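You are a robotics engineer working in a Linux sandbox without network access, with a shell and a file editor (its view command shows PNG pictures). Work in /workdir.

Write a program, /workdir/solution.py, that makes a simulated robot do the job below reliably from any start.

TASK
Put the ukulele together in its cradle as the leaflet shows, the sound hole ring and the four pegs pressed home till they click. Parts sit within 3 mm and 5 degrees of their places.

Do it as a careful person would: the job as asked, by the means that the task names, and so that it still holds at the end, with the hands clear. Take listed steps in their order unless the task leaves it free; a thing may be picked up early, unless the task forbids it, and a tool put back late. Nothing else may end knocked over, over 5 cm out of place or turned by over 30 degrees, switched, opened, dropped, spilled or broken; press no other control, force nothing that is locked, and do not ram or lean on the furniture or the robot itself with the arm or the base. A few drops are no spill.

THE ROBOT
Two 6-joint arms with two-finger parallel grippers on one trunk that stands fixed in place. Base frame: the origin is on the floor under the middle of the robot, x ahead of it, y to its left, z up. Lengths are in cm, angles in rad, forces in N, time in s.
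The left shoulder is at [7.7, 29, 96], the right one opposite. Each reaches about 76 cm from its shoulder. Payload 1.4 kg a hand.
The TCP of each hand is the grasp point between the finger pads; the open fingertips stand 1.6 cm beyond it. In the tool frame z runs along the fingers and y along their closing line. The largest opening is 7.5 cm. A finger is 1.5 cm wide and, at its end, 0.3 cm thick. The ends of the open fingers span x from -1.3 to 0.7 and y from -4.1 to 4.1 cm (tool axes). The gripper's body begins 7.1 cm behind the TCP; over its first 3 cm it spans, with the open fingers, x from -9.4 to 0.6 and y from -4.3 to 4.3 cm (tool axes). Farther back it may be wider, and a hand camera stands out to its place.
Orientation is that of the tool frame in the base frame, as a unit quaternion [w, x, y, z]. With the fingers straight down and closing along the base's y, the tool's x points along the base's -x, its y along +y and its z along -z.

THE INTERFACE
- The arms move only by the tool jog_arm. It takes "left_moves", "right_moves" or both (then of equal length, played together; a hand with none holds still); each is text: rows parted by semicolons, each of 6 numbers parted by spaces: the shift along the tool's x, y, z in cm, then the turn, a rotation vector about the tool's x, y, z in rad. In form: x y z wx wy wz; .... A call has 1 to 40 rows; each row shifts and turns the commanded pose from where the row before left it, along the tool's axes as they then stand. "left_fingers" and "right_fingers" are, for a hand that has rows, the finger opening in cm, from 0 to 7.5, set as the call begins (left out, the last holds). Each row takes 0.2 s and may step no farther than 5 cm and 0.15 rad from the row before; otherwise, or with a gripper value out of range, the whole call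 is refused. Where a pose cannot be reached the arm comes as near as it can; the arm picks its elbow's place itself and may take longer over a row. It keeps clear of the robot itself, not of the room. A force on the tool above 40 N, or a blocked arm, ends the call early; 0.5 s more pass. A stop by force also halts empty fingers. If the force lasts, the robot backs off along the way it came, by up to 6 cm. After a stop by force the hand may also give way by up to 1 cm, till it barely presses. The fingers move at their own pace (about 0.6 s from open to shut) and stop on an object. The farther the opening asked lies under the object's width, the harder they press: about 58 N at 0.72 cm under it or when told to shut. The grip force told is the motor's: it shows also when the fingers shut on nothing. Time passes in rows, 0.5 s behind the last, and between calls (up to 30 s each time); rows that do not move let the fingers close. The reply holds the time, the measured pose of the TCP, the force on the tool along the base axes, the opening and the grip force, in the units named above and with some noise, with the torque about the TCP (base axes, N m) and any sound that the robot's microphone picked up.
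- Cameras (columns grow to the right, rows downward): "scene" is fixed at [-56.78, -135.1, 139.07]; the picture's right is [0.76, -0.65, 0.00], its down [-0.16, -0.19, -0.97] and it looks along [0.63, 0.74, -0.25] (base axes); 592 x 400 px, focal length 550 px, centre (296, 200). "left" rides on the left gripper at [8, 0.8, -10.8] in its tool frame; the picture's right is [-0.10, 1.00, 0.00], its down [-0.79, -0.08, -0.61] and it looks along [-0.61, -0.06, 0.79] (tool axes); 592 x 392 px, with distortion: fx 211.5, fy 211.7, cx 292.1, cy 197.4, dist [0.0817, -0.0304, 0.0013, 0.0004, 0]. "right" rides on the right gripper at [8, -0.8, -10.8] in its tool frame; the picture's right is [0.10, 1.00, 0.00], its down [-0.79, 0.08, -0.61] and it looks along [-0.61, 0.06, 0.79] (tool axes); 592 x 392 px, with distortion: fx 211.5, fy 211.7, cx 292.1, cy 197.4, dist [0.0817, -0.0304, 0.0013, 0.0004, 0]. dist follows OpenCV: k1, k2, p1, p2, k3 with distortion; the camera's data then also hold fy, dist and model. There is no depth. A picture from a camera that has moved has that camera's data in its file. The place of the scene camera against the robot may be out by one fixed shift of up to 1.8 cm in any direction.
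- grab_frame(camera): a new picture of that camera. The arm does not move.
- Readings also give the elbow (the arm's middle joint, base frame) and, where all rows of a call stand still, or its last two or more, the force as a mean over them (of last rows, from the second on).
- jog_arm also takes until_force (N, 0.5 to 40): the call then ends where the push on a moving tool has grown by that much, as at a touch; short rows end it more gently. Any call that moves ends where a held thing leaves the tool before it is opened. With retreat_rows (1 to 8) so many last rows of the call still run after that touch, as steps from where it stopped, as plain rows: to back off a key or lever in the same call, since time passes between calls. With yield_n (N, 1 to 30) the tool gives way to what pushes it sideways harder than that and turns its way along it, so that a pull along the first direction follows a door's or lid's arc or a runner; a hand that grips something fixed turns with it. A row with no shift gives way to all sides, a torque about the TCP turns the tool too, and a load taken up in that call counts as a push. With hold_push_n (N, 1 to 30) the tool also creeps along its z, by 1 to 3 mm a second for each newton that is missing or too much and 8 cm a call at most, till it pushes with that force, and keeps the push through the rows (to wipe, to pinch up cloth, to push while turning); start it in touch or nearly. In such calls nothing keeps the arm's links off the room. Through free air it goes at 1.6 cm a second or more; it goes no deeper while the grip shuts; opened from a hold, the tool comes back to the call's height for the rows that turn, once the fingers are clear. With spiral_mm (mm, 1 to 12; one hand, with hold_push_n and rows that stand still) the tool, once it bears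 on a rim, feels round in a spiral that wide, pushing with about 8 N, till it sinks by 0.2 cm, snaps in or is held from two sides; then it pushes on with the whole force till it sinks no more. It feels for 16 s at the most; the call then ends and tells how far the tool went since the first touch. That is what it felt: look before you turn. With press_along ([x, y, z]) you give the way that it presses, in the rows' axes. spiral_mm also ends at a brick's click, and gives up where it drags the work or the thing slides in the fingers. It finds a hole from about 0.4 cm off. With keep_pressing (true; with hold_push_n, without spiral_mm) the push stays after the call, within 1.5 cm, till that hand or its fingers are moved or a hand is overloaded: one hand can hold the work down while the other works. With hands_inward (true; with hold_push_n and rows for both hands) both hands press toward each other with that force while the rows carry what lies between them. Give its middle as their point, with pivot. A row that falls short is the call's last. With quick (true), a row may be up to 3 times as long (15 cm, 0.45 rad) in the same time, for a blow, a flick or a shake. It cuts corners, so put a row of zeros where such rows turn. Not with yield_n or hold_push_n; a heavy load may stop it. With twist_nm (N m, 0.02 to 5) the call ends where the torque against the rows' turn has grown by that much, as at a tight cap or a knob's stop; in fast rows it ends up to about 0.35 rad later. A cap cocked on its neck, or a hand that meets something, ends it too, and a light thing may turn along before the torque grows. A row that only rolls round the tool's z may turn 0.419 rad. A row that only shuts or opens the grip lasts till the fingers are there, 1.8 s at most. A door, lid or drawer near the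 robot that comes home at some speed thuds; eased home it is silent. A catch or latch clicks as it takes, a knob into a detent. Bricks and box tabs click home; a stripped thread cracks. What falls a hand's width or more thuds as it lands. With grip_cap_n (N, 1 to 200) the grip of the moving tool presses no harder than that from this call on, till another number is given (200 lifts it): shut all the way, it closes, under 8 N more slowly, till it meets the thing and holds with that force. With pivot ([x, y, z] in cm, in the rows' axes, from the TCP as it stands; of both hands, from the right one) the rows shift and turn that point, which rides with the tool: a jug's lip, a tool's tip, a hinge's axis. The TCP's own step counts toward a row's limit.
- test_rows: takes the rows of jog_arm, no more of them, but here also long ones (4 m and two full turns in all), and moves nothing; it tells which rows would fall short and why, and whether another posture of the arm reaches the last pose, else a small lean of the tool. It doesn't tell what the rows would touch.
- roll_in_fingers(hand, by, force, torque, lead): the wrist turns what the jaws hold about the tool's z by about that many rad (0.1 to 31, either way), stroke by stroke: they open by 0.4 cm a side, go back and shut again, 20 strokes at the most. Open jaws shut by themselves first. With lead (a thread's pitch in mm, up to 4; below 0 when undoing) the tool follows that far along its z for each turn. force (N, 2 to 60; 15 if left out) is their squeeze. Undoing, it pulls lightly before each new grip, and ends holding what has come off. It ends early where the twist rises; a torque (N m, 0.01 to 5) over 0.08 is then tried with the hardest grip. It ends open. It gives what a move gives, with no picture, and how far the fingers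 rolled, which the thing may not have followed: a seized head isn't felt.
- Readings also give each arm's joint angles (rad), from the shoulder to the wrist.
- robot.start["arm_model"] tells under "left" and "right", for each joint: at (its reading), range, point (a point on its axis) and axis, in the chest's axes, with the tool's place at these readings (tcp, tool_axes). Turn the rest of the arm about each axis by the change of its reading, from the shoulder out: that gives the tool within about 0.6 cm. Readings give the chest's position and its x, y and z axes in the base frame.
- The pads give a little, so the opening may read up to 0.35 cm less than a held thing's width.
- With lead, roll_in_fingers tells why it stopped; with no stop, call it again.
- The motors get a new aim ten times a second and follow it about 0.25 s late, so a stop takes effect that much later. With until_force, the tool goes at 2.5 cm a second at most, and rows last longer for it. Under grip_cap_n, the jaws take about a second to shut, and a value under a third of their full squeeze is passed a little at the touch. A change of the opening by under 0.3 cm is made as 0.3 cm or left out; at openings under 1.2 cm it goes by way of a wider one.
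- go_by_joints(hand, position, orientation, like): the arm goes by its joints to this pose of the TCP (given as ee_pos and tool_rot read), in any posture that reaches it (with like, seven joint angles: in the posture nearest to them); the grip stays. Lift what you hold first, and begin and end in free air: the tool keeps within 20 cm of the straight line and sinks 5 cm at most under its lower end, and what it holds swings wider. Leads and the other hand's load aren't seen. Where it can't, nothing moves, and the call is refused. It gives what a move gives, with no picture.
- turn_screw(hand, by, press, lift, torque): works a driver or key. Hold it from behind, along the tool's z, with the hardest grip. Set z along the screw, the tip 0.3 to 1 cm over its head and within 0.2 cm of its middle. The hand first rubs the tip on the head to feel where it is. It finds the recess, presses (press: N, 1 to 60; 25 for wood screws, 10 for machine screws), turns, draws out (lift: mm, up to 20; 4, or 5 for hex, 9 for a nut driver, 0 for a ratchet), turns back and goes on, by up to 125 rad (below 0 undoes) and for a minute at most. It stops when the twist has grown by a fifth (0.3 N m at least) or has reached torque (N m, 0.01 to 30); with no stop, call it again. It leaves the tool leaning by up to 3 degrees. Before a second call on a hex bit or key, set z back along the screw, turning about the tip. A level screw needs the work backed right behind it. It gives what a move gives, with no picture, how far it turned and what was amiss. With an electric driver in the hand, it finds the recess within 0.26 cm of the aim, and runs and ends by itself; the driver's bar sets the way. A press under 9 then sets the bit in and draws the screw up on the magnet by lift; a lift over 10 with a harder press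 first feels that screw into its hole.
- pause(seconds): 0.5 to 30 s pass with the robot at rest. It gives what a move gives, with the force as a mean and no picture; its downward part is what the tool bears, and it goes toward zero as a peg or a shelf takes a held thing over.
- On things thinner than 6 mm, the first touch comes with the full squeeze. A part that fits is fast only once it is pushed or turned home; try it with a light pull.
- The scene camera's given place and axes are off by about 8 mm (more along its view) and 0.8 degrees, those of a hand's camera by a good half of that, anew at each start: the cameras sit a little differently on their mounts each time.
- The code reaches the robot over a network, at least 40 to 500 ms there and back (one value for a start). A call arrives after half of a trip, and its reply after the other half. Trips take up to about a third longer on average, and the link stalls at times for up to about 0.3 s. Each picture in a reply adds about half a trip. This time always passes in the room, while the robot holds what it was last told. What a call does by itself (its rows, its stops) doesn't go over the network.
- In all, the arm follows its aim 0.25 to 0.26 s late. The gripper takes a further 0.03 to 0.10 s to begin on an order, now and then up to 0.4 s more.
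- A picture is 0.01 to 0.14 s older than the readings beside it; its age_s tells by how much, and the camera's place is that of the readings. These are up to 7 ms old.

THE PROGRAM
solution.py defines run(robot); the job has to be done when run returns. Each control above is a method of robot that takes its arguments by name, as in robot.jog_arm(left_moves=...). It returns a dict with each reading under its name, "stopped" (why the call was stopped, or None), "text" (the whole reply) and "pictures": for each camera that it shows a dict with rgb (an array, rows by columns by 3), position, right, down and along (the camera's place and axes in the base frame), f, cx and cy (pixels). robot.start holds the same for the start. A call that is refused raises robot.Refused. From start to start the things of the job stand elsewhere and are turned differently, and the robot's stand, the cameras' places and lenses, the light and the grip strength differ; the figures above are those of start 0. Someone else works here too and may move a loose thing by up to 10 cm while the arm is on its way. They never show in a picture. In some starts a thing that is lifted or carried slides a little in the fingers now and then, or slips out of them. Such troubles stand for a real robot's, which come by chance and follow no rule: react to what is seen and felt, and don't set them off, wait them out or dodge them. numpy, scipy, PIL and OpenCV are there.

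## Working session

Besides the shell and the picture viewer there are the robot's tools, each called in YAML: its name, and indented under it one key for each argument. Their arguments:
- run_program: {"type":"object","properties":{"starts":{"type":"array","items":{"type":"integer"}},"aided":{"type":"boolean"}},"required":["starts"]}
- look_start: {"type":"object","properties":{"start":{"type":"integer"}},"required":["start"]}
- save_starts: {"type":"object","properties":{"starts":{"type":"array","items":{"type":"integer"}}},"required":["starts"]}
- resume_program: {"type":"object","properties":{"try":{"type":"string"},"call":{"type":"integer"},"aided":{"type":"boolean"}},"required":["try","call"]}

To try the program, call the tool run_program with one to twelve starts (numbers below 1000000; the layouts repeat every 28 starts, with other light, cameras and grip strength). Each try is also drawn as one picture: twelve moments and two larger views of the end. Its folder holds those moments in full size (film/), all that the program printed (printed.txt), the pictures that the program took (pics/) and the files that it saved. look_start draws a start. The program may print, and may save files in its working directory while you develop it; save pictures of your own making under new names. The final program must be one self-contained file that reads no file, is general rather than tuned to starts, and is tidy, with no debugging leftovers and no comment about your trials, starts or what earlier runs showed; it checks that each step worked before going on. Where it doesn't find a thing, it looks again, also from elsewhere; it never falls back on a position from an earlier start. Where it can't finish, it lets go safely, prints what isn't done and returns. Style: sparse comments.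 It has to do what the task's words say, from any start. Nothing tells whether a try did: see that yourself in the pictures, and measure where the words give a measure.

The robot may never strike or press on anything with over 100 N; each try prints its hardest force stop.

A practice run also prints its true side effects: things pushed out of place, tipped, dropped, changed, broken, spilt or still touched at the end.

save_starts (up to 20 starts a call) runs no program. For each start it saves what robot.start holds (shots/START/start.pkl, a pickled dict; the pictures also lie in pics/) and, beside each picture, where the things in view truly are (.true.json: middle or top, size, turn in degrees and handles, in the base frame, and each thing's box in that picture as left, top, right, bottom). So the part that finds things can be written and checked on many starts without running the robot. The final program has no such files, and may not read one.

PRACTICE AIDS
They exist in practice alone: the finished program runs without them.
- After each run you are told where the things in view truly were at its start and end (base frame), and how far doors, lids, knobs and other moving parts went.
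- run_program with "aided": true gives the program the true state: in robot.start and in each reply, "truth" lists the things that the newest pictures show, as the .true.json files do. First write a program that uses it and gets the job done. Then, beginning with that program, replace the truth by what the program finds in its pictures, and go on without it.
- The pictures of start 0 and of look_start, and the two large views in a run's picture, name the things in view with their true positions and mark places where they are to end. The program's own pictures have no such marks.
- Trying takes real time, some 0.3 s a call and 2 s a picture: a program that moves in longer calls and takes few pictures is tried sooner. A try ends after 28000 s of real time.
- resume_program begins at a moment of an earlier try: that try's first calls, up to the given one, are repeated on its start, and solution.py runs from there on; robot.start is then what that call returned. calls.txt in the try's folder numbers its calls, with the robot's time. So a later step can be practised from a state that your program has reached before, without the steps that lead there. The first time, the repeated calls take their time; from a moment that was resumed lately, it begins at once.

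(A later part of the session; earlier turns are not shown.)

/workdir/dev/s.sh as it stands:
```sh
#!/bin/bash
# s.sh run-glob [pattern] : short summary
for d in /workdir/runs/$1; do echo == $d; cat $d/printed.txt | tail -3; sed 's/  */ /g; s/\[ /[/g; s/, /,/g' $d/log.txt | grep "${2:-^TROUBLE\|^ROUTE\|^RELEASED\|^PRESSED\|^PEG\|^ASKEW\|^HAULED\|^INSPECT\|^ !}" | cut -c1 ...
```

```bash
cd /workdir/dev; ./s.sh '037_start[235]' '^TROUBLE\|^ROUTE\|^RELEASED\|^PEG\|^ASKEW\|^HAULED\|^CHECKPOINT\|^insert\|^FOUND saddle\|^ !' 135
```

```text
== /workdir/runs/037_start2
FOUND saddle False [-27.56 -61.42 -0.75]
CHECKPOINT 1 done 0 call 26 pics 11 t 127
HAULED [4.74 0.69] 3.02 [-53.24 -14.58 -75.10] T[53.2,12.5,78.0] y-93.0 t0 T[35.1,-18.8,77.2] y-93.0 t0
HAULED [4.74 0.69] 3.02 [-51.10 -14.61 -74.86] T[53.2,12.5,78.0] y-93.0 t0 T[35.1,-18.8,77.2] y-93.0 t0
CHECKPOINT 2 done 0 call 86 pics 15 t 243
CHECKPOINT 3 done 0 call 89 pics 16 t 254
ROUTE neck 0.61 left lean/tilt [-37.50 0.00] [0.00 -1.38 0.36] [-16.45 -32.19 2.33] True
insert neck 0 True -0.18 [-0.09 -0.07 -0.00] T[51.9,-13.6,78.7] y-93.0 t0 T[51.9,-13.6,78.7] y-93.0 t0
RELEASED neck False T[52.0,-13.7,78.7] y-92.0 t0 T[52.0,-13.7,78.7] y-92.0 t0
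CHECKPOINT 4 done 1 call 149 pics 23 t 346
ROUTE fretboard 1.00 right lean/tilt [-37.50 0.00] [0.00 -8.03 1.70] [-17.99 11.92 1.10] True
insert fretboard 0 False 0.12 [0.24 0.34 0.00] T[52.6,-6.7,81.2] y-92.0 t1 T[52.4,-13.7,78.7] y-92.0 t1
insert fretboard 1 False 0.17 [-0.37 0.35 0.00] T[52.1,-6.6,81.1] y-93.0 t2 T[51.9,-13.5,78.5] y-93.0 t1
insert fretboard 2 False 0.26 [0.28 0.29 -0.00] T[52.7,-6.6,81.2] y-92.0 t1 T[52.5,-13.6,78.7] y-92.0 t1
TROUBLE fill the fretboard does not go in
ROUTE fretboard 0.33 right lean/tilt [-15.00 0.00] [0.00 -10.24 1.74] [-14.77 -18.76 0.32] True
insert fretboard 0 True -0.34 [-0.11 0.30 0.00] T[52.6,-6.7,80.7] y-91.0 t1 T[52.4,-13.6,78.5] y-92.0 t1
RELEASED fretboard False T[52.7,-6.6,80.8] y-92.0 t0 T[52.4,-13.6,78.7] y-92.0 t0
CHECKPOINT 5 done 2 call 744 pics 39 t 1479
ROUTE nut 2.64 left lean/tilt [0.00 0.00] [-0.04 0.00 2.33] [-3.47 20.51 1.26] [-13.00 -7.00 0.00]
ROUTE nut 0.02 right lean/tilt [-7.50 0.00] [0.15 0.00 2.40] [-13.16 -6.66 0.41] True
insert nut 0 False 0.53 [-0.02 0.86 -0.00] T[52.2,-16.6,81.6] y87.0 t3 T[52.4,-13.6,78.6] y-92.0 t1
insert nut 1 False 0.66 [-0.08 0.87 0.00] T[52.1,-16.6,81.7] y87.0 t3 T[52.4,-13.6,78.7] y-92.0 t0
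insert nut 2 False 0.76 [0.00 0.66 -0.00] T[52.1,-16.8,81.8] y87.0 t4 T[52.4,-13.5,78.7] y-92.0 t0
TROUBLE fill the nut does not go in
ROUTE nut 0.17 right lean/tilt [-7.50 0.00] [-0.15 0.00 2.40] [-9.08 -31.10 0.25] True
insert nut 0 False 0.53 [-0.04 0.80 -0.00] T[52.1,-16.7,81.6] y-93.0 t3 T[52.4,-13.5,78.7] y-92.0 t1
insert nut 1 False 0.50 [0.06 0.67 -0.00] T[52.1,-16.8,81.6] y-93.0 t3 T[52.4,-13.5,78.6] y-92.0 t1
insert nut 2 False 0.58 [-0.03 0.88 -0.00] T[52.0,-16.5,81.7] y-93.0 t3 T[52.3,-13.5,78.7] y-92.0 t0
TROUBLE fill the nut does not go in
TROUBLE fill the nut cannot be taken
TROUBLE fill the nut cannot be taken
ROUTE nut 1.21 right lean/tilt [-45.00 0.00] [0.66 0.00 2.31] [-8.67 -31.23 -0.02] True
insert nut 0 True 0.09 [0.10 0.24 -0.00] T[52.9,-17.3,80.8] y87.0 t6 T[52.3,-13.5,78.7] y-92.0 t1
RELEASED nut False T[52.9,-17.4,80.8] y88.0 t0 T[52.4,-13.5,78.7] y-92.0 t0
RELEASED nut False T[52.3,-17.4,80.8] y89.0 t0 T[52.4,-13.6,78.7] y-92.0 t0
CHECKPOINT 6 done 3 call 1110 pics 74 t 1924
ROUTE ring 0.14 left lean/tilt [7.50 0.00] [-0.05 0.03 1.29] [-8.93 27.92 -0.29] True
insert ring 0 True 0.32 [-0.03 0.02 0.00] T[53.1,9.2,80.7] y-176.0 t1 T[52.4,-13.6,78.7] y-92.0 t0
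RELEASED ring False T[53.2,9.2,80.4] y-176.0 t0 T[52.4,-13.6,78.7] y-92.0 t0
 ! heard: snap
RELEASED ring True T[53.1,9.2,80.3] y-176.0 t0 T[52.4,-13.6,78.7] y-92.0 t0
CHECKPOINT 7 done 4 call 1179 pics 81 t 2022
ROUTE bridge 2.91 left lean/tilt [-37.50 0.00] [0.00 0.57 1.74] [-7.56 -21.64 0.49] True
insert bridge 0 True 0.09 [0.04 -0.44 0.00] T[53.4,17.7,81.0] y-92.0 t3 T[52.4,-13.6,78.7] y-92.0 t0
RELEASED bridge False T[53.5,17.7,81.0] y-92.0 t0 T[52.4,-13.6,78.7] y-92.0 t0
CHECKPOINT 8 done 5 call 1245 pics 88 t 2117
ROUTE saddle 1.15 left lean/tilt [-45.00 0.00] [0.66 0.00 2.16] [15.14 16.94 -0.34] True
TROUBLE fill the saddle was missed
== /workdir/runs/037_start3
FOUND saddle True [11.43 17.49 -0.76]
CHECKPOINT 1 done 0 call 13 pics 5 t 86
HAULED [5.29 0.10] 0.19 [-52.84 -7.62 -74.64] T[52.8,7.8,78.0] y-90.0 t0 T[36.1,-24.3,77.2] y-90.0 t0
HAULED [5.29 0.10] 0.19 [-51.87 -7.54 -75.28] T[52.8,7.8,78.0] y-90.0 t0 T[36.1,-24.3,77.2] y-90.0 t0
CHECKPOINT 2 done 0 call 74 pics 9 t 194
CHECKPOINT 3 done 0 call 77 pics 10 t 203
ROUTE neck 0.85 left lean/tilt [-45.00 0.00] [0.00 -1.35 0.28] [-16.43 -32.12 2.26] True
insert neck 0 True -0.15 [0.01 -0.36 -0.00] T[52.6,-18.4,78.6] y-90.0 t0 T[52.6,-18.4,78.6] y-90.0 t0
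RELEASED neck False T[52.7,-18.5,78.7] y-90.0 t0 T[52.7,-18.5,78.7] y-90.0 t0
CHECKPOINT 4 done 1 call 130 pics 17 t 283
ROUTE fretboard 0.90 right lean/tilt [-30.00 0.00] [0.00 -7.89 1.74] [-17.98 11.90 1.06] True
insert fretboard 0 False -0.02 [-0.01 0.36 0.00] T[52.7,-11.5,81.1] y-91.0 t0 T[52.5,-18.5,78.4] y-91.0 t1
insert fretboard 1 False -0.08 [0.10 -0.25 -0.00] T[52.7,-11.9,81.1] y-90.0 t1 T[52.6,-18.6,78.4] y-91.0 t1
insert fretboard 2 False 0.19 [0.11 0.31 0.00] T[52.8,-11.5,81.2] y-90.0 t0 T[52.6,-18.5,78.6] y-90.0 t0
TROUBLE fill the fretboard does not go in
ROUTE fretboard 0.28 right lean/tilt [-7.50 0.00] [0.00 -10.18 1.71] [-10.88 -16.11 0.33] True
insert fretboard 0 True -0.10 [-0.09 0.21 0.00] T[52.7,-11.5,80.8] y-91.0 t0 T[52.6,-18.4,78.7] y-90.0 t0
RELEASED fretboard False T[52.7,-11.5,80.8] y-91.0 t0 T[52.6,-18.4,78.7] y-90.0 t0
CHECKPOINT 5 done 2 call 710 pics 33 t 1305
ROUTE nut 2.63 left lean/tilt [0.00 0.00] [-0.04 0.00 2.33] [-3.46 20.57 1.31] [-13.00 -4.00 0.00]
ROUTE nut 0.02 right lean/tilt [-7.50 0.00] [0.15 0.00 2.40] [-13.13 -3.91 0.57] True
insert nut 0 False 0.47 [0.15 0.69 -0.00] T[52.3,-21.6,81.8] y90.0 t4 T[52.6,-18.4,78.7] y-90.0 t0
insert nut 1 False 0.53 [0.05 0.68 -0.00] T[52.2,-21.6,81.9] y90.0 t4 T[52.6,-18.4,78.7] y-91.0 t0
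insert nut 2 False 0.47 [0.10 0.74 -0.00] T[52.3,-21.5,81.8] y90.0 t4 T[52.6,-18.4,78.7] y-91.0 t0
TROUBLE fill the nut does not go in
ROUTE nut 0.07 right lean/tilt [-15.00 0.00] [-0.17 0.00 2.43] [-8.90 -25.16 0.22] True
insert nut 0 False 0.81 [0.06 1.00 -0.00] T[52.5,-21.3,81.7] y-89.0 t1 T[52.6,-18.2,78.7] y-90.0 t0
insert nut 1 False 0.57 [0.02 0.75 -0.00] T[52.5,-21.3,81.6] y-90.0 t1 T[52.6,-18.2,78.7] y-90.0 t1
insert nut 2 False 0.61 [0.11 0.85 -0.00] T[52.5,-21.1,81.6] y-89.0 t2 T[52.6,-18.2,78.7] y-90.0 t0
TROUBLE fill the nut does not go in
ROUTE nut 1.17 right lean/tilt [7.50 0.00] [0.00 -0.01 2.07] [-9.03 -25.03 0.28] True
insert nut 0 False 0.61 [0.03 0.86 0.00] T[52.6,-21.1,81.6] y90.0 t4 T[52.5,-18.2,78.6] y-90.0 t1
insert nut 1 False 0.60 [-0.03 0.73 0.00] T[52.5,-21.2,81.7] y89.0 t5 T[52.5,-18.2,78.7] y-90.0 t0
insert nut 2 False 0.59 [0.06 0.69 0.00] T[52.6,-21.3,81.6] y89.0 t4 T[52.6,-18.2,78.6] y-90.0 t0
TROUBLE fill the nut does not go in
ROUTE nut 1.37 right lean/tilt [-22.50 0.00] [-0.24 0.00 2.45] [-8.95 -25.11 0.27] True
insert nut 0 True 0.08 [0.12 0.14 -0.00] T[52.4,-22.0,81.2] y-90.0 t1 T[52.6,-18.2,78.7] y-90.0 t0
RELEASED nut False T[52.5,-22.1,80.8] y-90.0 t0 T[52.6,-18.2,78.7] y-90.0 t0
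CHECKPOINT 6 done 3 call 1133 pics 72 t 1805
ROUTE ring 0.17 left lean/tilt [-22.50 0.00] [-0.25 -0.43 1.34] [-1.66 27.94 -0.19] True
insert ring 0 True 0.32 [0.06 0.01 -0.00] T[52.7,4.5,80.7] y169.0 t1 T[52.6,-18.2,78.7] y-90.0 t0
RELEASED ring False T[52.7,4.5,80.4] y169.0 t0 T[52.6,-18.2,78.7] y-90.0 t0
 ! heard: snap
RELEASED ring True T[52.7,4.5,80.3] y169.0 t0 T[52.6,-18.2,78.7] y-90.0 t0
CHECKPOINT 7 done 4 call 1215 pics 79 t 1913
ROUTE bridge 1.68 left lean/tilt [-45.00 0.00] [-2.26 0.00 1.66] [-9.80 -32.44 0.48] True
insert bridge 0 True -0.00 [0.12 0.06 0.00] T[52.8,13.2,81.0] y-90.0 t1 T[52.6,-18.2,78.7] y-90.0 t0
RELEASED bridge False T[52.8,13.2,81.0] y-90.0 t0 T[52.6,-18.2,78.7] y-90.0 t0
CHECKPOINT 8 done 5 call 1266 pics 86 t 1983
TROUBLE fill the saddle cannot be taken
TROUBLE fill the saddle cannot be taken
== /workdir/runs/037_start5
FOUND saddle False [11.16 18.10 -0.77]
CHECKPOINT 1 done 0 call 56 pics 24 t 205
HAULED [4.63 0.54] 1.45 [-52.89 -24.03 -74.70] T[53.4,22.5,78.0] y-91.0 t0 T[36.2,-9.3,77.2] y-91.0 t0
HAULED [4.63 0.54] 1.45 [-50.99 -23.29 -75.66] T[53.4,22.5,78.0] y-91.0 t0 T[36.2,-9.3,77.2] y-91.0 t0
CHECKPOINT 2 done 0 call 124 pics 28 t 337
CHECKPOINT 3 done 0 call 124 pics 28 t 337
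ROUTE neck 0.17 left lean/tilt [-22.50 0.00] [0.00 -1.51 0.42] [-16.46 -32.23 2.31] True
insert neck 0 False 4.00 [0.23 -0.18 -0.00] T[53.1,-3.7,82.9] y-91.0 t1 T[53.1,-3.7,82.9] y-91.0 t1
insert neck 1 True -0.31 [-0.07 -0.14 0.00] T[52.8,-3.7,78.7] y-91.0 t0 T[52.8,-3.7,78.7] y-91.0 t0
RELEASED neck False T[52.8,-3.7,78.7] y-91.0 t0 T[52.8,-3.7,78.7] y-91.0 t0
CHECKPOINT 4 done 1 call 190 pics 37 t 420
ROUTE fretboard 0.78 left lean/tilt [22.50 0.00] [0.00 -4.88 1.76] [-18.05 11.91 1.10] True
insert fretboard 0 True -0.20 [0.02 -0.03 -0.00] T[53.0,3.2,81.0] y-91.0 t1 T[52.9,-3.7,78.6] y-91.0 t0
RELEASED fretboard False T[53.0,3.2,80.8] y-91.0 t0 T[52.9,-3.7,78.7] y-91.0 t0
CHECKPOINT 5 done 2 call 265 pics 44 t 536
ROUTE nut 0.46 left lean/tilt [-37.50 0.00] [-0.50 0.00 2.39] [-3.50 20.46 1.29] True
insert nut 0 False 0.67 [0.05 0.70 -0.00] T[51.9,-6.7,81.8] y-92.0 t2 T[52.9,-3.7,78.7] y-91.0 t0
insert nut 1 False 0.75 [-0.03 0.99 -0.00] T[51.8,-6.4,81.9] y-91.0 t3 T[52.9,-3.7,78.7] y-91.0 t0
insert nut 2 False 0.46 [-0.15 0.69 0.00] T[51.8,-6.8,81.8] y-92.0 t3 T[52.9,-3.7,78.7] y-91.0 t0
TROUBLE fill the nut does not go in
ROUTE nut 0.22 right lean/tilt [-15.00 0.00] [0.17 0.00 2.43] [-9.00 -30.84 0.03] True
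insert nut 0 False 0.64 [0.03 0.79 0.00] T[52.9,-6.6,81.5] y89.0 t1 T[52.9,-3.7,78.6] y-91.0 t1
insert nut 1 False 1.06 [0.13 0.89 -0.00] T[52.9,-6.7,81.8] y89.0 t1 T[52.9,-3.6,78.7] y-91.0 t0
insert nut 2 False 0.57 [0.17 0.77 -0.00] T[52.9,-6.8,81.5] y89.0 t1 T[52.9,-3.6,78.5] y-91.0 t1
TROUBLE fill the nut does not go in
ROUTE nut 0.60 right lean/tilt [-15.00 0.00] [-0.17 0.00 2.43] [-8.97 -28.04 0.44] True
TROUBLE fill the nut was missed
ROUTE nut 1.59 right lean/tilt [-15.00 0.00] [0.17 0.00 2.43] [-8.68 -28.12 0.41] True
TROUBLE fill a picture does not match the scene
ROUTE nut 1.59 right lean/tilt [-15.00 0.00] [0.17 0.00 2.43] [-8.68 -28.12 0.41] True
TROUBLE fill a picture does not match the scene
ROUTE nut 1.60 right lean/tilt [-30.00 0.00] [0.00 -0.50 2.10] [-8.68 -28.12 0.41] True
insert nut 0 False 0.61 [0.13 0.89 0.00] T[52.9,-7.0,81.7] y-91.0 t6 T[52.9,-3.6,78.7] y-91.0 t0
insert nut 1 False 0.62 [0.03 0.67 0.00] T[52.8,-7.2,81.7] y-91.0 t9 T[52.9,-3.6,78.7] y-91.0 t0
insert nut 2 False 0.68 [0.08 1.03 0.00] T[52.8,-6.9,81.7] y-90.0 t11 T[52.8,-3.6,78.7] y-91.0 t1
TROUBLE fill the nut does not go in
```

```bash
cd /workdir/dev; ./s.sh '037_start11' '^TROUBLE\|^RELEASED\|^PEG\|^ASKEW\|^HAULED\|^CHECKPOINT\|^insert\|^FOUND saddle\|^ !' 150
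```

```text
== /workdir/runs/037_start11
FOUND saddle True [-1.13 17.76 0.56]
CHECKPOINT 1 done 0 call 19 pics 7 t 104
TROUBLE bring_near a pose is out of reach of the right arm
TROUBLE bring_near a pose is out of reach of the right arm
HAULED [11.44 0.35] 0.41 [-52.41 -18.44 -74.73] T[51.6,17.8,78.0] y-91.0 t0 T[42.3,-10.0,76.2] y-90.0 t5
HAULED [11.44 0.35] 0.41 [-51.03 -18.27 -75.00] T[51.6,17.8,78.0] y-91.0 t0 T[42.3,-10.0,76.2] y-90.0 t5
CHECKPOINT 2 done 0 call 133 pics 15 t 312
CHECKPOINT 3 done 0 call 133 pics 15 t 312
insert neck 0 True -0.16 [0.06 -0.24 0.00] T[51.5,-8.4,78.6] y-90.0 t0 T[51.5,-8.4,78.6] y-90.0 t0
RELEASED neck False T[51.6,-8.4,78.7] y-90.0 t0 T[51.6,-8.4,78.7] y-90.0 t0
CHECKPOINT 4 done 1 call 196 pics 22 t 386
insert fretboard 0 True 0.00 [0.06 0.12 -0.00] T[51.6,-1.7,80.8] y-90.0 t0 T[51.6,-8.6,78.6] y-90.0 t0
RELEASED fretboard False T[51.6,-1.7,80.8] y-90.0 t0 T[51.6,-8.6,78.7] y-90.0 t0
CHECKPOINT 5 done 2 call 274 pics 29 t 489
insert nut 0 False 0.80 [0.15 0.76 -0.00] T[51.3,-11.7,81.6] y-89.0 t1 T[51.6,-8.5,78.7] y-90.0 t1
insert nut 1 False 0.66 [0.03 0.77 -0.00] T[51.2,-11.6,81.5] y-90.0 t1 T[51.7,-8.5,78.6] y-90.0 t1
insert nut 2 False 0.71 [0.07 0.77 -0.00] T[51.3,-11.6,81.5] y-89.0 t1 T[51.7,-8.5,78.6] y-90.0 t1
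TROUBLE fill the nut does not go in
insert nut 0 False 0.63 [-0.02 0.70 -0.00] T[51.6,-11.6,81.6] y-90.0 t1 T[51.7,-8.5,78.7] y-90.0 t1
insert nut 1 False 0.62 [-0.02 0.69 -0.00] T[51.6,-11.7,81.6] y-90.0 t2 T[51.7,-8.5,78.7] y-90.0 t1
insert nut 2 False 0.54 [-0.06 0.72 -0.00] T[51.5,-11.7,81.6] y-90.0 t2 T[51.7,-8.5,78.6] y-90.0 t1
TROUBLE fill the nut does not go in
insert nut 0 True 0.27 [0.18 0.30 -0.00] T[51.6,-12.3,81.1] y-91.0 t1 T[51.6,-8.4,78.7] y-90.0 t0
RELEASED nut False T[51.7,-12.3,80.8] y-89.0 t0 T[51.6,-8.4,78.7] y-90.0 t0
CHECKPOINT 6 done 3 call 561 pics 54 t 821
insert ring 0 True 0.36 [-0.05 0.05 -0.00] T[51.5,14.2,80.7] y178.0 t1 T[51.6,-8.4,78.7] y-90.0 t0
RELEASED ring False T[51.6,14.2,80.4] y180.0 t0 T[51.6,-8.4,78.7] y-90.0 t0
 ! heard: snap
RELEASED ring True T[51.6,14.2,80.3] y180.0 t0 T[51.7,-8.4,78.7] y-90.0 t0
CHECKPOINT 7 done 4 call 633 pics 61 t 903
insert bridge 0 True 0.02 [0.15 0.02 0.00] T[51.7,22.9,81.0] y-90.0 t1 T[51.7,-8.5,78.7] y-90.0 t0
RELEASED bridge False T[51.6,22.9,81.0] y-90.0 t0 T[51.7,-8.5,78.7] y-90.0 t0
CHECKPOINT 8 done 5 call 732 pics 73 t 1023
insert saddle 0 True 0.02 [0.18 0.04 -0.00] T[51.8,22.4,81.5] y90.0 t0 T[51.7,-8.5,78.7] y-90.0 t0
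RELEASED saddle False T[51.7,22.5,81.4] y89.0 t0 T[51.7,-8.5,78.7] y-90.0 t0
CHECKPOINT 9 done 6 call 787 pics 80 t 1086
insert peg 0 0 2.78 [-0.00 0.04 -0.05] [-2.78 0.09 0.01 1.23] T[47.6,-15.4,79.6] y-90.0 t88 T[51.9,-8.5,78.7] y-89.0 t0
 ! heard: snap
PEG True T[50.4,-15.4,79.3] y-89.0 t89 T[51.9,-8.5,78.5] y-89.0 t1
RELEASED peg True T[50.2,-15.4,79.6] y-90.0 t90 T[51.8,-8.5,78.7] y-89.0 t0
CHECKPOINT 10 done 7 call 888 pics 87 t 1278
insert peg 0 0 2.72 [-0.00 0.04 -0.10] [-2.72 0.07 -0.00 1.62] T[47.8,-19.6,79.6] y-90.0 t88 T[52.0,-8.6,78.7] y-89.0 t0
 ! heard: snap
PEG True T[50.5,-15.4,79.5] y-89.0 t90 T[52.0,-8.6,78.7] y-89.0 t0
RELEASED peg True T[50.5,-15.4,79.6] y-89.0 t90 T[52.0,-8.6,78.7] y-89.0 t0
CHECKPOINT 11 done 8 call 1005 pics 94 t 1489
insert peg 0 0 3.04 [-0.00 0.03 -0.12] [-3.04 -0.04 -0.08 0.63] T[50.4,-15.5,79.5] y-89.0 t90 T[52.0,-8.6,78.6] y-89.0 t0
PEG False T[54.3,-17.6,79.6] y88.0 t89 T[51.0,-8.5,78.7] y-93.0 t0
 ! stopped in row 2 (right hand): the arm was blocked; the commanded pose is now the measured one
TROUBLE fill the right arm was stopped: stopped in row 2 (right hand): the arm was blocked; the commanded pose is now the measured one
PEG False T[54.2,-17.6,79.6] y88.0 t89 T[50.9,-8.6,78.7] y-92.0 t0
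PEG False T[48.6,-19.5,79.8] y-93.0 t90 T[50.8,-8.6,78.8] y-93.0 t0
PEG False T[48.5,-19.5,79.9] y-93.0 t90 T[50.7,-8.6,78.8] y-93.0 t1
RELEASED peg False T[48.9,-15.3,79.5] y-92.0 t90 T[50.9,-8.6,78.7] y-92.0 t0
PEG False T[54.0,-17.7,79.7] y87.0 t89 T[50.8,-8.6,78.7] y-93.0 t0
PEG False T[53.9,-17.7,79.8] y87.0 t88 T[50.7,-8.6,78.8] y-93.0 t0
PEG False T[53.8,-17.7,79.9] y87.0 t88 T[50.7,-8.6,78.8] y-93.0 t1
RELEASED peg False T[48.9,-15.4,79.5] y-92.0 t90 T[50.8,-8.6,78.7] y-92.0 t0
PEG False T[54.0,-17.7,79.7] y87.0 t88 T[50.8,-8.6,78.7] y-93.0 t0
PEG False T[48.4,-19.6,79.8] y-93.0 t90 T[50.7,-8.7,78.8] y-93.0 t0
PEG False T[48.3,-19.6,80.0] y-93.0 t90 T[50.5,-8.7,78.9] y-93.0 t1
RELEASED peg False T[48.6,-19.6,79.6] y-92.0 t90 T[50.8,-8.7,78.7] y-92.0 t0
PEG False T[54.0,-17.8,79.7] y87.0 t89 T[50.7,-8.7,78.7] y-93.0 t0
PEG False T[48.4,-19.6,79.8] y-93.0 t90 T[50.6,-8.7,78.8] y-93.0 t0
PEG False T[53.6,-17.8,80.0] y87.0 t88 T[50.5,-8.7,78.9] y-93.0 t1
RELEASED peg False T[48.7,-15.4,79.5] y-93.0 t90 T[50.7,-8.7,78.7] y-93.0 t0
PEG False T[53.8,-17.8,79.7] y87.0 t88 T[50.6,-8.7,78.7] y-93.0 t0
PEG False T[53.7,-17.8,79.8] y87.0 t88 T[50.5,-8.7,78.8] y-93.0 t0
PEG False T[53.5,-17.9,80.0] y87.0 t88 T[50.4,-8.7,78.9] y-93.0 t1
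RELEASED peg False T[48.5,-19.7,79.6] y-93.0 t90 T[50.6,-8.7,78.7] y-93.0 t0
PEG False T[53.8,-17.8,79.7] y87.0 t88 T[50.6,-8.7,78.7] y-93.0 t0
PEG False T[53.6,-17.9,79.8] y87.0 t88 T[50.5,-8.7,78.7] y-93.0 t0
PEG False T[48.1,-19.7,79.9] y-93.0 t90 T[50.4,-8.7,78.9] y-93.0 t1
RELEASED peg False T[48.6,-15.5,79.5] y-93.0 t90 T[50.5,-8.7,78.7] y-93.0 t0
TROUBLE fill the peg is not home
```

```bash
cd /workdir/dev; ./s.sh '037_start3' '.' 190 | awk '/^ROUTE fretboard/{c++} c==1' | grep -v '^ snap\|^travel' | sed -n 8,75p
```

```text
 adv 0.54 0.45 [0.02 -0.03 -0.02] [-17.97 11.88 1.93] [0.10 0.05 0.23] T[52.7,-18.5,78.7] y-90.0 t0
 adv 0.17 0.45 [-0.12 -0.11 -0.06] [-18.11 11.98 1.56] [-0.14 0.07 0.14] T[52.7,-18.5,78.7] y-90.0 t0
 adv -0.08 0.17 [-0.04 -0.01 -0.00] [-18.04 12.21 1.40] [-0.20 0.08 -0.01] T[52.7,-18.5,78.7] y-90.0 t0
gripped fretboard 4.04 3.98 [0.18 0.09 0.24 0.01 -0.17 0.11]
look right 0.86 0 [0.18 0.05 0.02 -0.20 0.02 0.02] body 0.92 87 fretboard 0.80 756 nut 0.92 23
 held [-0.06 -0.01 0.15 -0.08 -0.30 0.50] [-18.29 11.60 3.29] [-0.16 -0.98] T[34.5,19.6,78.1] y-90.0 t1 T[52.7,-18.5,78.7] y-90.0 t0
look right 0.70 0 [-0.29 -0.20 -0.21 0.81 -0.72 -0.16] body 0.66 61 neck 0.79 142 fretboard 0.65 758
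 held [-0.01 -0.06 -0.11 -0.72 0.22 0.15] [-5.13 -19.34 8.34] [0.82 0.33] T[47.7,-11.3,83.3] y-90.0 t1 T[52.7,-18.5,78.7] y-90.0 t0
 refit fretboard 0.80 1.09 0.62
look right 0.77 0 [-0.28 -0.09 0.29 -0.23 0.15 -0.06] body 0.75 57 neck 0.00 0 fretboard 0.80 723
 held [0.00 -0.01 -0.00 -0.05 -0.00 -0.01] [0.07 -19.13 6.63] [-0.33 -0.29] T[52.8,-11.5,81.6] y-90.0 t1 T[52.7,-18.5,78.7] y-90.0 t0
 adv 1.19 0 [-0.07 -0.02 -0.00] [-0.15 -21.60 6.49] [-0.16 0.14 0.00] T[52.6,-12.2,81.8] y-90.0 t0 T[52.7,-18.5,78.7] y-90.0 t0
 adv 1.18 0.20 [0.16 0.00 0.00] [0.08 -21.57 6.48] [0.23 -0.16 -0.14] T[52.8,-12.1,81.8] y-90.0 t0 T[52.7,-18.5,78.7] y-90.0 t0
 adv 0.92 0.40 [0.06 0.04 0.00] [-0.02 -21.54 6.22] [0.12 -0.12 -0.05] T[52.7,-12.2,81.5] y-91.0 t0 T[52.7,-18.5,78.7] y-90.0 t0
 adv 0.65 0.20 [-0.08 -0.05 0.00] [-0.16 -21.63 5.95] [-0.03 0.11 0.05] T[52.6,-12.3,81.3] y-91.0 t0 T[52.7,-18.5,78.7] y-90.0 t0
 adv 0.65 0.20 [0.00 -0.01 0.00] [-0.08 -21.58 5.95] [0.06 0.07 -0.01] T[52.6,-12.2,81.3] y-91.0 t0 T[52.7,-18.5,78.7] y-90.0 t0
 adv 0.60 0.40 [0.09 0.11 0.00] [0.01 -21.47 5.90] [0.20 -0.26 -0.15] T[52.8,-12.1,81.3] y-91.0 t0 T[52.7,-18.5,78.6] y-90.0 t0
 adv 0.56 0.60 [0.13 0.08 -0.00] [0.05 -21.49 5.86] [0.18 -0.14 -0.10] T[52.8,-12.1,81.2] y-91.0 t0 T[52.7,-18.5,78.6] y-90.0 t0
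 adv 0.51 0.80 [0.15 0.14 -0.00] [0.07 -21.44 5.81] [0.17 -0.43 -0.23] T[52.8,-12.1,81.2] y-91.0 t0 T[52.7,-18.5,78.5] y-90.0 t0
 adv 0.48 0.20 [0.12 0.12 0.00] [0.04 -21.46 5.78] [0.14 -0.38 -0.08] T[52.8,-12.1,81.2] y-91.0 t0 T[52.7,-18.5,78.5] y-90.0 t0
 adv 0.46 0.40 [0.13 0.14 0.00] [0.05 -21.44 5.76] [0.17 -0.45 -0.11] T[52.8,-12.1,81.2] y-91.0 t1 T[52.7,-18.5,78.5] y-90.0 t1
 adv 0.44 0.60 [0.11 0.11 0.00] [0.03 -21.47 5.74] [0.25 -0.39 -0.15] T[52.8,-12.1,81.2] y-91.0 t1 T[52.7,-18.5,78.5] y-90.0 t1
 adv 0.41 0.80 [0.12 0.07 0.00] [0.04 -21.51 5.71] [0.26 -0.28 -0.24] T[52.8,-12.2,81.2] y-91.0 t1 T[52.7,-18.5,78.5] y-90.0 t1
 adv 0.76 0 [0.12 -0.00 0.00] [0.04 -21.51 5.71] [0.26 -0.28 -0.24] T[52.8,-12.2,81.2] y-91.0 t1 T[52.7,-18.5,78.5] y-90.0 t1
 adv 0.77 0.13 [0.11 -0.00 0.00] [0.03 -21.52 5.79] [0.25 0.12 0.04] T[52.8,-12.2,81.2] y-91.0 t0 T[52.7,-18.5,78.6] y-90.0 t0
 adv 0.73 0.26 [0.11 -0.00 0.00] [0.03 -21.48 5.86] [0.31 0.09 0.14] T[52.8,-12.2,81.2] y-91.0 t0 T[52.7,-18.5,78.6] y-90.0 t0
 adv 0.65 0.39 [0.09 -0.00 -0.00] [0.01 -21.40 5.83] [0.23 0.10 -0.05] T[52.8,-12.1,81.2] y-91.0 t0 T[52.7,-18.5,78.6] y-90.0 t0
 adv 0.59 0.52 [0.06 -0.00 0.00] [-0.02 -21.34 5.80] [0.20 0.11 -0.00] T[52.8,-12.1,81.2] y-91.0 t0 T[52.7,-18.5,78.6] y-90.0 t0
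 adv 0.49 0.13 [0.06 -0.00 0.00] [-0.01 -21.24 5.81] [0.18 0.08 -0.12] T[52.8,-12.0,81.2] y-91.0 t0 T[52.7,-18.5,78.6] y-90.0 t0
 adv 0.42 0.26 [0.07 -0.00 0.00] [-0.00 -21.17 5.82] [0.02 0.14 0.00] T[52.8,-11.9,81.2] y-91.0 t0 T[52.7,-18.5,78.6] y-90.0 t0
 adv 0.25 0.13 [0.08 -0.00 -0.00] [0.01 -21.00 5.76] [0.06 -0.02 -0.10] T[52.8,-11.8,81.2] y-91.0 t0 T[52.7,-18.4,78.5] y-90.0 t0
 adv 0.20 0.13 [0.09 -0.00 0.00] [0.01 -20.95 5.79] [0.11 -0.04 -0.13] T[52.8,-11.7,81.2] y-91.0 t1 T[52.7,-18.4,78.5] y-90.0 t0
 adv 0.09 0.26 [0.02 -0.00 -0.00] [-0.05 -20.84 5.73] [0.13 0.43 -0.31] T[52.8,-11.6,81.1] y-91.0 t1 T[52.7,-18.4,78.4] y-90.0 t1
 adv 0.06 0.13 [-0.01 0.00 0.00] [-0.08 -20.80 5.73] [0.11 0.42 -0.05] T[52.7,-11.6,81.1] y-91.0 t0 T[52.6,-18.4,78.5] y-90.0 t1
 adv 0.04 0.26 [-0.01 0.00 0.00] [-0.08 -20.78 5.75] [0.09 0.41 -0.06] T[52.7,-11.5,81.1] y-91.0 t0 T[52.6,-18.4,78.5] y-91.0 t1
wipe 0 0.11 0.15 [-0.00 0.34 0.00] T[52.7,-11.5,81.1] y-91.0 t0 T[52.6,-18.4,78.5] y-91.0 t1
 adv 0.72 0 [0.06 -0.00 0.00] [-0.08 -20.78 5.75] [0.09 0.41 -0.06] T[52.7,-11.5,81.1] y-91.0 t0 T[52.6,-18.4,78.5] y-91.0 t1
 adv 0.77 0.13 [0.03 -0.00 -0.00] [-0.11 -20.74 5.77] [-0.01 0.05 0.01] T[52.7,-11.5,81.1] y-91.0 t0 T[52.6,-18.4,78.5] y-91.0 t1
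 adv 0.76 0.26 [0.05 -0.00 0.00] [-0.09 -20.75 5.77] [0.11 -0.37 -0.13] T[52.7,-11.5,81.1] y-91.0 t1 T[52.6,-18.5,78.5] y-91.0 t1
 adv 0.73 0.39 [0.01 -0.00 0.00] [-0.13 -20.78 5.79] [0.02 -0.47 -0.03] T[52.7,-11.5,81.1] y-91.0 t1 T[52.6,-18.5,78.5] y-91.0 t1
 adv 0.70 0.52 [0.02 -0.00 -0.00] [-0.12 -20.81 5.79] [0.06 -0.37 -0.03] T[52.7,-11.5,81.1] y-91.0 t1 T[52.6,-18.5,78.5] y-90.0 t1
 adv 0.66 0.65 [0.00 -0.00 0.00] [-0.14 -20.85 5.79] [0.03 -0.25 0.01] T[52.7,-11.6,81.1] y-91.0 t1 T[52.6,-18.5,78.5] y-90.0 t1
 adv 0.61 0.78 [0.01 -0.00 0.00] [-0.13 -20.89 5.78] [0.03 -0.24 -0.04] T[52.7,-11.6,81.1] y-91.0 t1 T[52.6,-18.5,78.5] y-90.0 t1
 adv 0.54 0.91 [0.03 -0.00 0.00] [-0.11 -20.97 5.80] [0.06 -0.23 0.04] T[52.7,-11.6,81.1] y-91.0 t1 T[52.6,-18.5,78.5] y-90.0 t1
 adv 0.46 0.13 [0.03 -0.00 0.00] [-0.12 -21.05 5.82] [0.01 0.01 -0.17] T[52.7,-11.6,81.2] y-91.0 t0 T[52.6,-18.5,78.5] y-90.0 t1
 adv 0.39 0.26 [0.01 -0.00 0.00] [-0.13 -21.12 5.82] [-0.10 0.04 -0.27] T[52.6,-11.7,81.2] y-90.0 t0 T[52.5,-18.5,78.5] y-90.0 t1
 adv 0.36 0.13 [0.05 -0.00 0.00] [-0.10 -21.15 5.84] [-0.04 -0.16 -0.19] T[52.6,-11.7,81.2] y-90.0 t1 T[52.5,-18.5,78.5] y-90.0 t1
 adv 0.31 0.26 [0.04 -0.00 0.00] [-0.11 -21.20 5.83] [0.06 -0.07 -0.21] T[52.6,-11.7,81.1] y-91.0 t1 T[52.5,-18.5,78.5] y-91.0 t1
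 adv 0.26 0.39 [-0.00 0.00 0.00] [-0.15 -21.25 5.84] [0.05 0.01 -0.05] T[52.6,-11.7,81.2] y-91.0 t1 T[52.5,-18.5,78.5] y-91.0 t1
 adv 0.24 0.13 [-0.00 0.00 0.00] [-0.15 -21.27 5.82] [0.05 -0.17 -0.11] T[52.6,-11.8,81.2] y-91.0 t1 T[52.5,-18.5,78.5] y-91.0 t1
 adv 0.19 0.26 [-0.05 0.00 0.00] [-0.19 -21.31 5.82] [-0.05 -0.12 -0.07] T[52.6,-11.8,81.2] y-91.0 t1 T[52.5,-18.5,78.5] y-90.0 t1
 adv 0.16 0.39 [-0.05 0.00 -0.00] [-0.20 -21.34 5.82] [-0.09 -0.09 -0.13] T[52.6,-11.8,81.2] y-90.0 t1 T[52.5,-18.5,78.5] y-90.0 t1
 adv 0.14 0.52 [-0.06 0.00 -0.00] [-0.20 -21.37 5.84] [-0.14 -0.10 -0.19] T[52.6,-11.8,81.2] y-90.0 t1 T[52.5,-18.5,78.5] y-90.0 t1
 adv 0.11 0.13 [-0.05 0.00 0.00] [-0.20 -21.39 5.87] [-0.17 -0.07 -0.25] T[52.6,-11.8,81.2] y-90.0 t1 T[52.5,-18.6,78.6] y-91.0 t0
 adv 0.07 0.26 [-0.01 0.00 0.00] [-0.16 -21.43 5.88] [-0.07 -0.10 -0.12] T[52.6,-11.8,81.2] y-90.0 t1 T[52.5,-18.6,78.6] y-91.0 t0
 adv -0.27 0.39 [-0.05 0.00 -0.00] [-0.21 -21.78 5.89] [0.08 -0.08 0.24] T[52.5,-12.2,81.2] y-91.0 t0 T[52.5,-18.6,78.6] y-91.0 t0
wipe 1 0.11 0.29 [-0.13 -0.65 -0.00] T[52.5,-12.2,81.2] y-91.0 t0 T[52.5,-18.6,78.6] y-91.0 t0
 adv 1.03 0 [-0.19 0.00 -0.00] [-0.21 -21.78 5.89] [0.08 -0.08 0.24] T[52.5,-12.2,81.2] y-91.0 t0 T[52.5,-18.6,78.6] y-91.0 t0
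 adv 1.16 0.13 [-0.27 0.00 0.00] [-0.29 -21.91 5.82] [-0.44 0.43 0.41] T[52.5,-12.3,81.2] y-91.0 t0 T[52.4,-18.6,78.6] y-91.0 t0
 adv 1.09 0.26 [-0.20 0.00 0.00] [-0.22 -21.83 5.79] [-0.55 0.15 0.49] T[52.5,-12.4,81.2] y-91.0 t1 T[52.4,-18.6,78.5] y-91.0 t0
 adv 1.04 0.39 [-0.18 0.00 0.00] [-0.20 -21.79 5.83] [-0.46 0.29 0.39] T[52.5,-12.4,81.2] y-91.0 t0 T[52.4,-18.6,78.5] y-91.0 t0
 adv 1.03 0.52 [-0.17 0.00 0.00] [-0.18 -21.78 5.84] [-0.32 0.24 0.30] T[52.6,-12.4,81.2] y-91.0 t0 T[52.4,-18.6,78.6] y-91.0 t0
 adv 1.01 0.65 [-0.15 0.00 0.00] [-0.16 -21.76 5.83] [-0.22 0.16 0.24] T[52.6,-12.4,81.2] y-91.0 t0 T[52.4,-18.6,78.6] y-91.0 t0
 adv 0.99 0.78 [-0.09 0.00 0.00] [-0.11 -21.73 5.81] [-0.09 0.15 0.15] T[52.6,-12.4,81.2] y-91.0 t0 T[52.4,-18.6,78.6] y-91.0 t0
 adv 0.96 0.91 [-0.03 0.00 -0.00] [-0.04 -21.70 5.82] [-0.06 0.13 0.24] T[52.7,-12.4,81.2] y-91.0 t0 T[52.4,-18.6,78.6] y-91.0 t0
 adv 0.92 1.04 [0.03 -0.00 0.00] [0.01 -21.67 5.77] [0.02 0.13 0.28] T[52.8,-12.3,81.2] y-91.0 t0 T[52.4,-18.6,78.6] y-91.0 t0
 adv 0.57 0 [0.00 -0.00 0.00] [0.01 -21.67 5.77] [0.02 0.13 0.28] T[52.8,-12.3,81.2] y-91.0 t0 T[52.4,-18.6,78.6] y-91.0 t0
 adv 0.52 0.20 [0.07 0.04 0.00] [0.08 -21.63 5.72] [0.14 0.00 0.08] T[52.8,-12.3,81.2] y-91.0 t1 T[52.4,-18.6,78.5] y-91.0 t1
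```

```bash
cd /workdir/dev; ./s.sh '037_start11' '.' 190 | awk '/^ROUTE nut/{c++} c==1' | grep -v '^travel' | sed -n 1,50p
```

```text
ROUTE nut 1.18 left lean/tilt [-52.50 0.00] [-0.76 0.00 2.22] [-3.12 20.50 1.24] True
look left 0.88 0 [-0.18 -0.28 0.04 0.33 -0.68 -1.12] body 0.86 80 ring 0.90 298 nut 0.87 15 saddle 0.73 25
 snap 30
look left 0.85 0 [-0.01 -0.01 -0.02 0.06 0.13 0.02] body 1.00 43 ring 0.85 415 nut 0.91 11 saddle 0.78 27
 snap 31
 adv 1.57 0 [0.03 -0.02 0.04] [-4.16 20.48 3.18] [0.14 0.12 -0.59] T[51.6,-8.6,78.7] y-90.0 t0
 adv 1.20 0.45 [0.01 0.11 0.01] [-3.89 20.61 2.91] [-0.19 -0.10 0.09] T[51.6,-8.6,78.7] y-90.0 t0
 adv 0.74 0.45 [0.01 -0.09 0.02] [-3.52 20.40 2.64] [0.06 0.01 0.08] T[51.6,-8.6,78.7] y-90.0 t0
 adv 0.23 0.45 [-0.06 -0.00 -0.07] [-3.18 20.49 2.24] [0.10 0.21 0.04] T[51.6,-8.6,78.7] y-90.0 t0
 adv -0.02 0.23 [0.01 0.02 0.01] [-2.92 20.51 2.17] [-0.24 0.03 -0.03] T[51.6,-8.6,78.7] y-90.0 t0
gripped nut 0.51 0.36 [-0.12 0.10 0.05 -0.06 -0.38 0.10]
look left 0.77 0 [0.05 0.04 0.02 0.08 0.01 -0.05] body 0.97 86 ring 0.66 255 nut 0.93 15 saddle 0.88 32
 held [-0.01 -0.04 0.13 -0.55 0.72 -0.20] [-3.17 20.70 4.13] [-0.67 -1.35] T[48.3,38.5,79.1] y-91.0 t2 T[51.6,-8.6,78.7] y-90.0 t0
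 refit ring 0.75 1.09 0.22
 snap 32
look left 0.72 0 [0.25 0.41 0.16 -0.81 0.14 1.62] body 0.62 46 neck 0.69 431 peg 0.00 0 peg 0.89 57 peg 0.91 32 nut 0.85 12
 held [0.02 0.00 0.02 -0.25 -0.30 -0.08] [0.30 -29.74 8.05] [-1.01 1.41] T[51.2,-12.0,83.0] y-90.0 t2 T[51.6,-8.6,78.7] y-90.0 t0
 snap 33
look left 0.75 0 [-0.01 0.01 0.02 0.01 -0.48 0.06] body 0.51 51 neck 0.76 471 bridge 1.00 7 peg 0.76 8 peg 0.94 63 peg 0.92 37 nut 0.92 12
 held [0.01 0.00 0.01 -0.07 -0.20 -0.06] [0.26 -30.24 7.12] [0.04 -0.24] T[51.2,-12.5,82.1] y-90.0 t1 T[51.6,-8.6,78.7] y-90.0 t0
 snap 34
 adv 0.58 0 [0.04 -0.01 -0.00] [0.33 -30.65 6.45] [0.03 -0.04 0.07] T[51.2,-12.8,81.9] y-90.0 t1 T[51.6,-8.6,78.7] y-90.0 t0
 adv 0.55 0.20 [-0.04 -0.10 0.00] [0.25 -30.74 6.42] [0.09 -0.02 -0.15] T[51.1,-12.9,81.8] y-90.0 t0 T[51.6,-8.6,78.7] y-90.0 t0
 adv -0.08 0.40 [-0.22 0.13 0.00] [0.07 -30.52 5.79] [-0.11 0.26 0.25] T[51.0,-12.7,81.2] y-90.0 t1 T[51.6,-8.6,78.7] y-90.0 t0
 adv 1.02 0 [-0.22 -0.00 -0.08] [0.07 -30.52 5.79] [-0.11 0.26 0.25] T[51.0,-12.7,81.2] y-90.0 t1 T[51.6,-8.6,78.7] y-90.0 t0
 adv 0.87 0.15 [-0.04 -0.00 -0.19] [0.25 -30.37 5.68] [-0.09 -0.00 0.29] T[51.1,-12.6,81.1] y-90.0 t1 T[51.6,-8.6,78.7] y-90.0 t0
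 adv 0.63 0.15 [0.05 0.00 -0.03] [0.33 -30.13 5.84] [-0.10 0.04 0.08] T[51.2,-12.4,81.2] y-90.0 t1 T[51.6,-8.6,78.7] y-90.0 t0
 adv 0.61 0.15 [0.04 0.00 0.02] [0.32 -30.10 5.89] [0.16 -0.00 -0.02] T[51.2,-12.4,81.3] y-90.0 t0 T[51.6,-8.6,78.7] y-90.0 t0
 adv 0.59 0.30 [0.05 0.00 0.04] [0.33 -30.08 5.91] [0.17 -0.16 -0.25] T[51.2,-12.4,81.3] y-90.0 t0 T[51.6,-8.6,78.7] y-90.0 t0
 adv 0.56 0.45 [-0.00 0.00 0.05] [0.28 -30.06 5.92] [0.44 -0.20 -0.25] T[51.1,-12.3,81.3] y-90.0 t1 T[51.6,-8.5,78.7] y-90.0 t0
 adv 0.46 0.60 [-0.01 -0.00 0.32] [0.27 -29.96 6.19] [0.04 -0.04 -0.14] T[51.1,-12.2,81.6] y-90.0 t0 T[51.6,-8.5,78.7] y-90.0 t0
 adv 0.44 0.15 [0.03 0.00 0.30] [0.30 -29.94 6.17] [0.03 -0.08 -0.19] T[51.2,-12.2,81.6] y-90.0 t0 T[51.6,-8.5,78.7] y-90.0 t0
 adv 0.45 0.30 [0.06 0.00 0.32] [0.34 -29.95 6.19] [0.41 -0.45 -0.23] T[51.2,-12.3,81.6] y-90.0 t1 T[51.6,-8.5,78.7] y-90.0 t0
 adv 0.17 0.45 [-0.06 -0.00 0.20] [0.21 -29.67 6.07] [-0.27 0.02 -0.05] T[51.1,-12.0,81.6] y-89.0 t1 T[51.6,-8.5,78.6] y-90.0 t0
 adv 0.09 0.15 [0.31 0.00 0.27] [0.59 -29.58 6.14] [-0.10 -0.52 -0.25] T[51.4,-11.9,81.6] y-89.0 t1 T[51.6,-8.5,78.7] y-90.0 t1
 adv 0.04 0.30 [0.28 0.00 0.29] [0.55 -29.54 6.16] [0.10 -0.81 -0.52] T[51.4,-11.8,81.6] y-89.0 t1 T[51.6,-8.5,78.7] y-90.0 t1
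 adv -0.06 0.15 [0.16 0.00 0.25] [0.44 -29.43 6.12] [0.17 -0.51 -0.41] T[51.3,-11.7,81.6] y-89.0 t1 T[51.6,-8.5,78.7] y-90.0 t1
insert nut 0 False 0.80 [0.15 0.76 -0.00] T[51.3,-11.7,81.6] y-89.0 t1 T[51.6,-8.5,78.7] y-90.0 t1
look left 0.74 0 [0.09 -0.02 0.00 0.02 0.04 0.11] body 0.49 53 neck 0.75 463 bridge 1.00 8 peg 0.80 10 peg 0.96 65 peg 0.92 36 nut 0.89 12
 held [0.00 -0.00 0.01 -0.17 0.12 0.01] [0.20 -30.26 7.00] [-0.73 0.01] T[51.1,-12.5,81.9] y-90.0 t1 T[51.6,-8.5,78.7] y-90.0 t0
 snap 35
 adv 0.71 0 [-0.01 -0.08 0.00] [0.28 -30.63 6.59] [0.18 -0.11 0.20] T[51.2,-12.8,82.1] y-90.0 t1 T[51.6,-8.5,78.7] y-90.0 t0
 adv 0.74 0.20 [0.04 -0.15 -0.00] [0.33 -30.69 6.61] [0.29 -0.24 0.06] T[51.3,-12.9,82.1] y-90.0 t1 T[51.6,-8.5,78.7] y-90.0 t0
 adv 0.61 0.40 [-0.04 -0.04 0.00] [0.25 -30.58 6.49] [0.03 -0.03 0.08] T[51.2,-12.8,82.0] y-90.0 t1 T[51.6,-8.5,78.7] y-90.0 t0
 adv 1.18 0 [-0.03 -0.00 0.61] [0.25 -30.58 6.49] [0.03 -0.03 0.08] T[51.2,-12.8,82.0] y-90.0 t1 T[51.6,-8.5,78.7] y-90.0 t0
 adv 1.15 0.15 [0.04 0.00 0.56] [0.32 -30.54 6.44] [0.01 -0.10 -0.02] T[51.2,-12.8,82.0] y-89.0 t1 T[51.6,-8.5,78.7] y-90.0 t0
 adv 0.90 0.30 [0.01 0.00 -0.33] [0.29 -30.29 5.54] [0.15 0.16 -0.16] T[51.2,-12.5,81.0] y-90.0 t1 T[51.6,-8.5,78.7] y-90.0 t0
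 adv 0.72 0.15 [-0.07 -0.00 -0.21] [0.21 -30.11 5.66] [0.01 0.15 0.19] T[51.1,-12.3,81.1] y-90.0 t1 T[51.6,-8.5,78.7] y-90.0 t0
 adv 0.68 0.15 [0.02 0.00 -0.12] [0.30 -30.08 5.75] [0.05 0.14 0.05] T[51.2,-12.3,81.2] y-90.0 t1 T[51.6,-8.5,78.7] y-90.0 t0
 adv 0.63 0.30 [-0.01 0.00 0.28] [0.27 -30.03 6.15] [0.19 -0.08 -0.15] T[51.2,-12.3,81.6] y-90.0 t1 T[51.6,-8.5,78.7] y-90.0 t0
```

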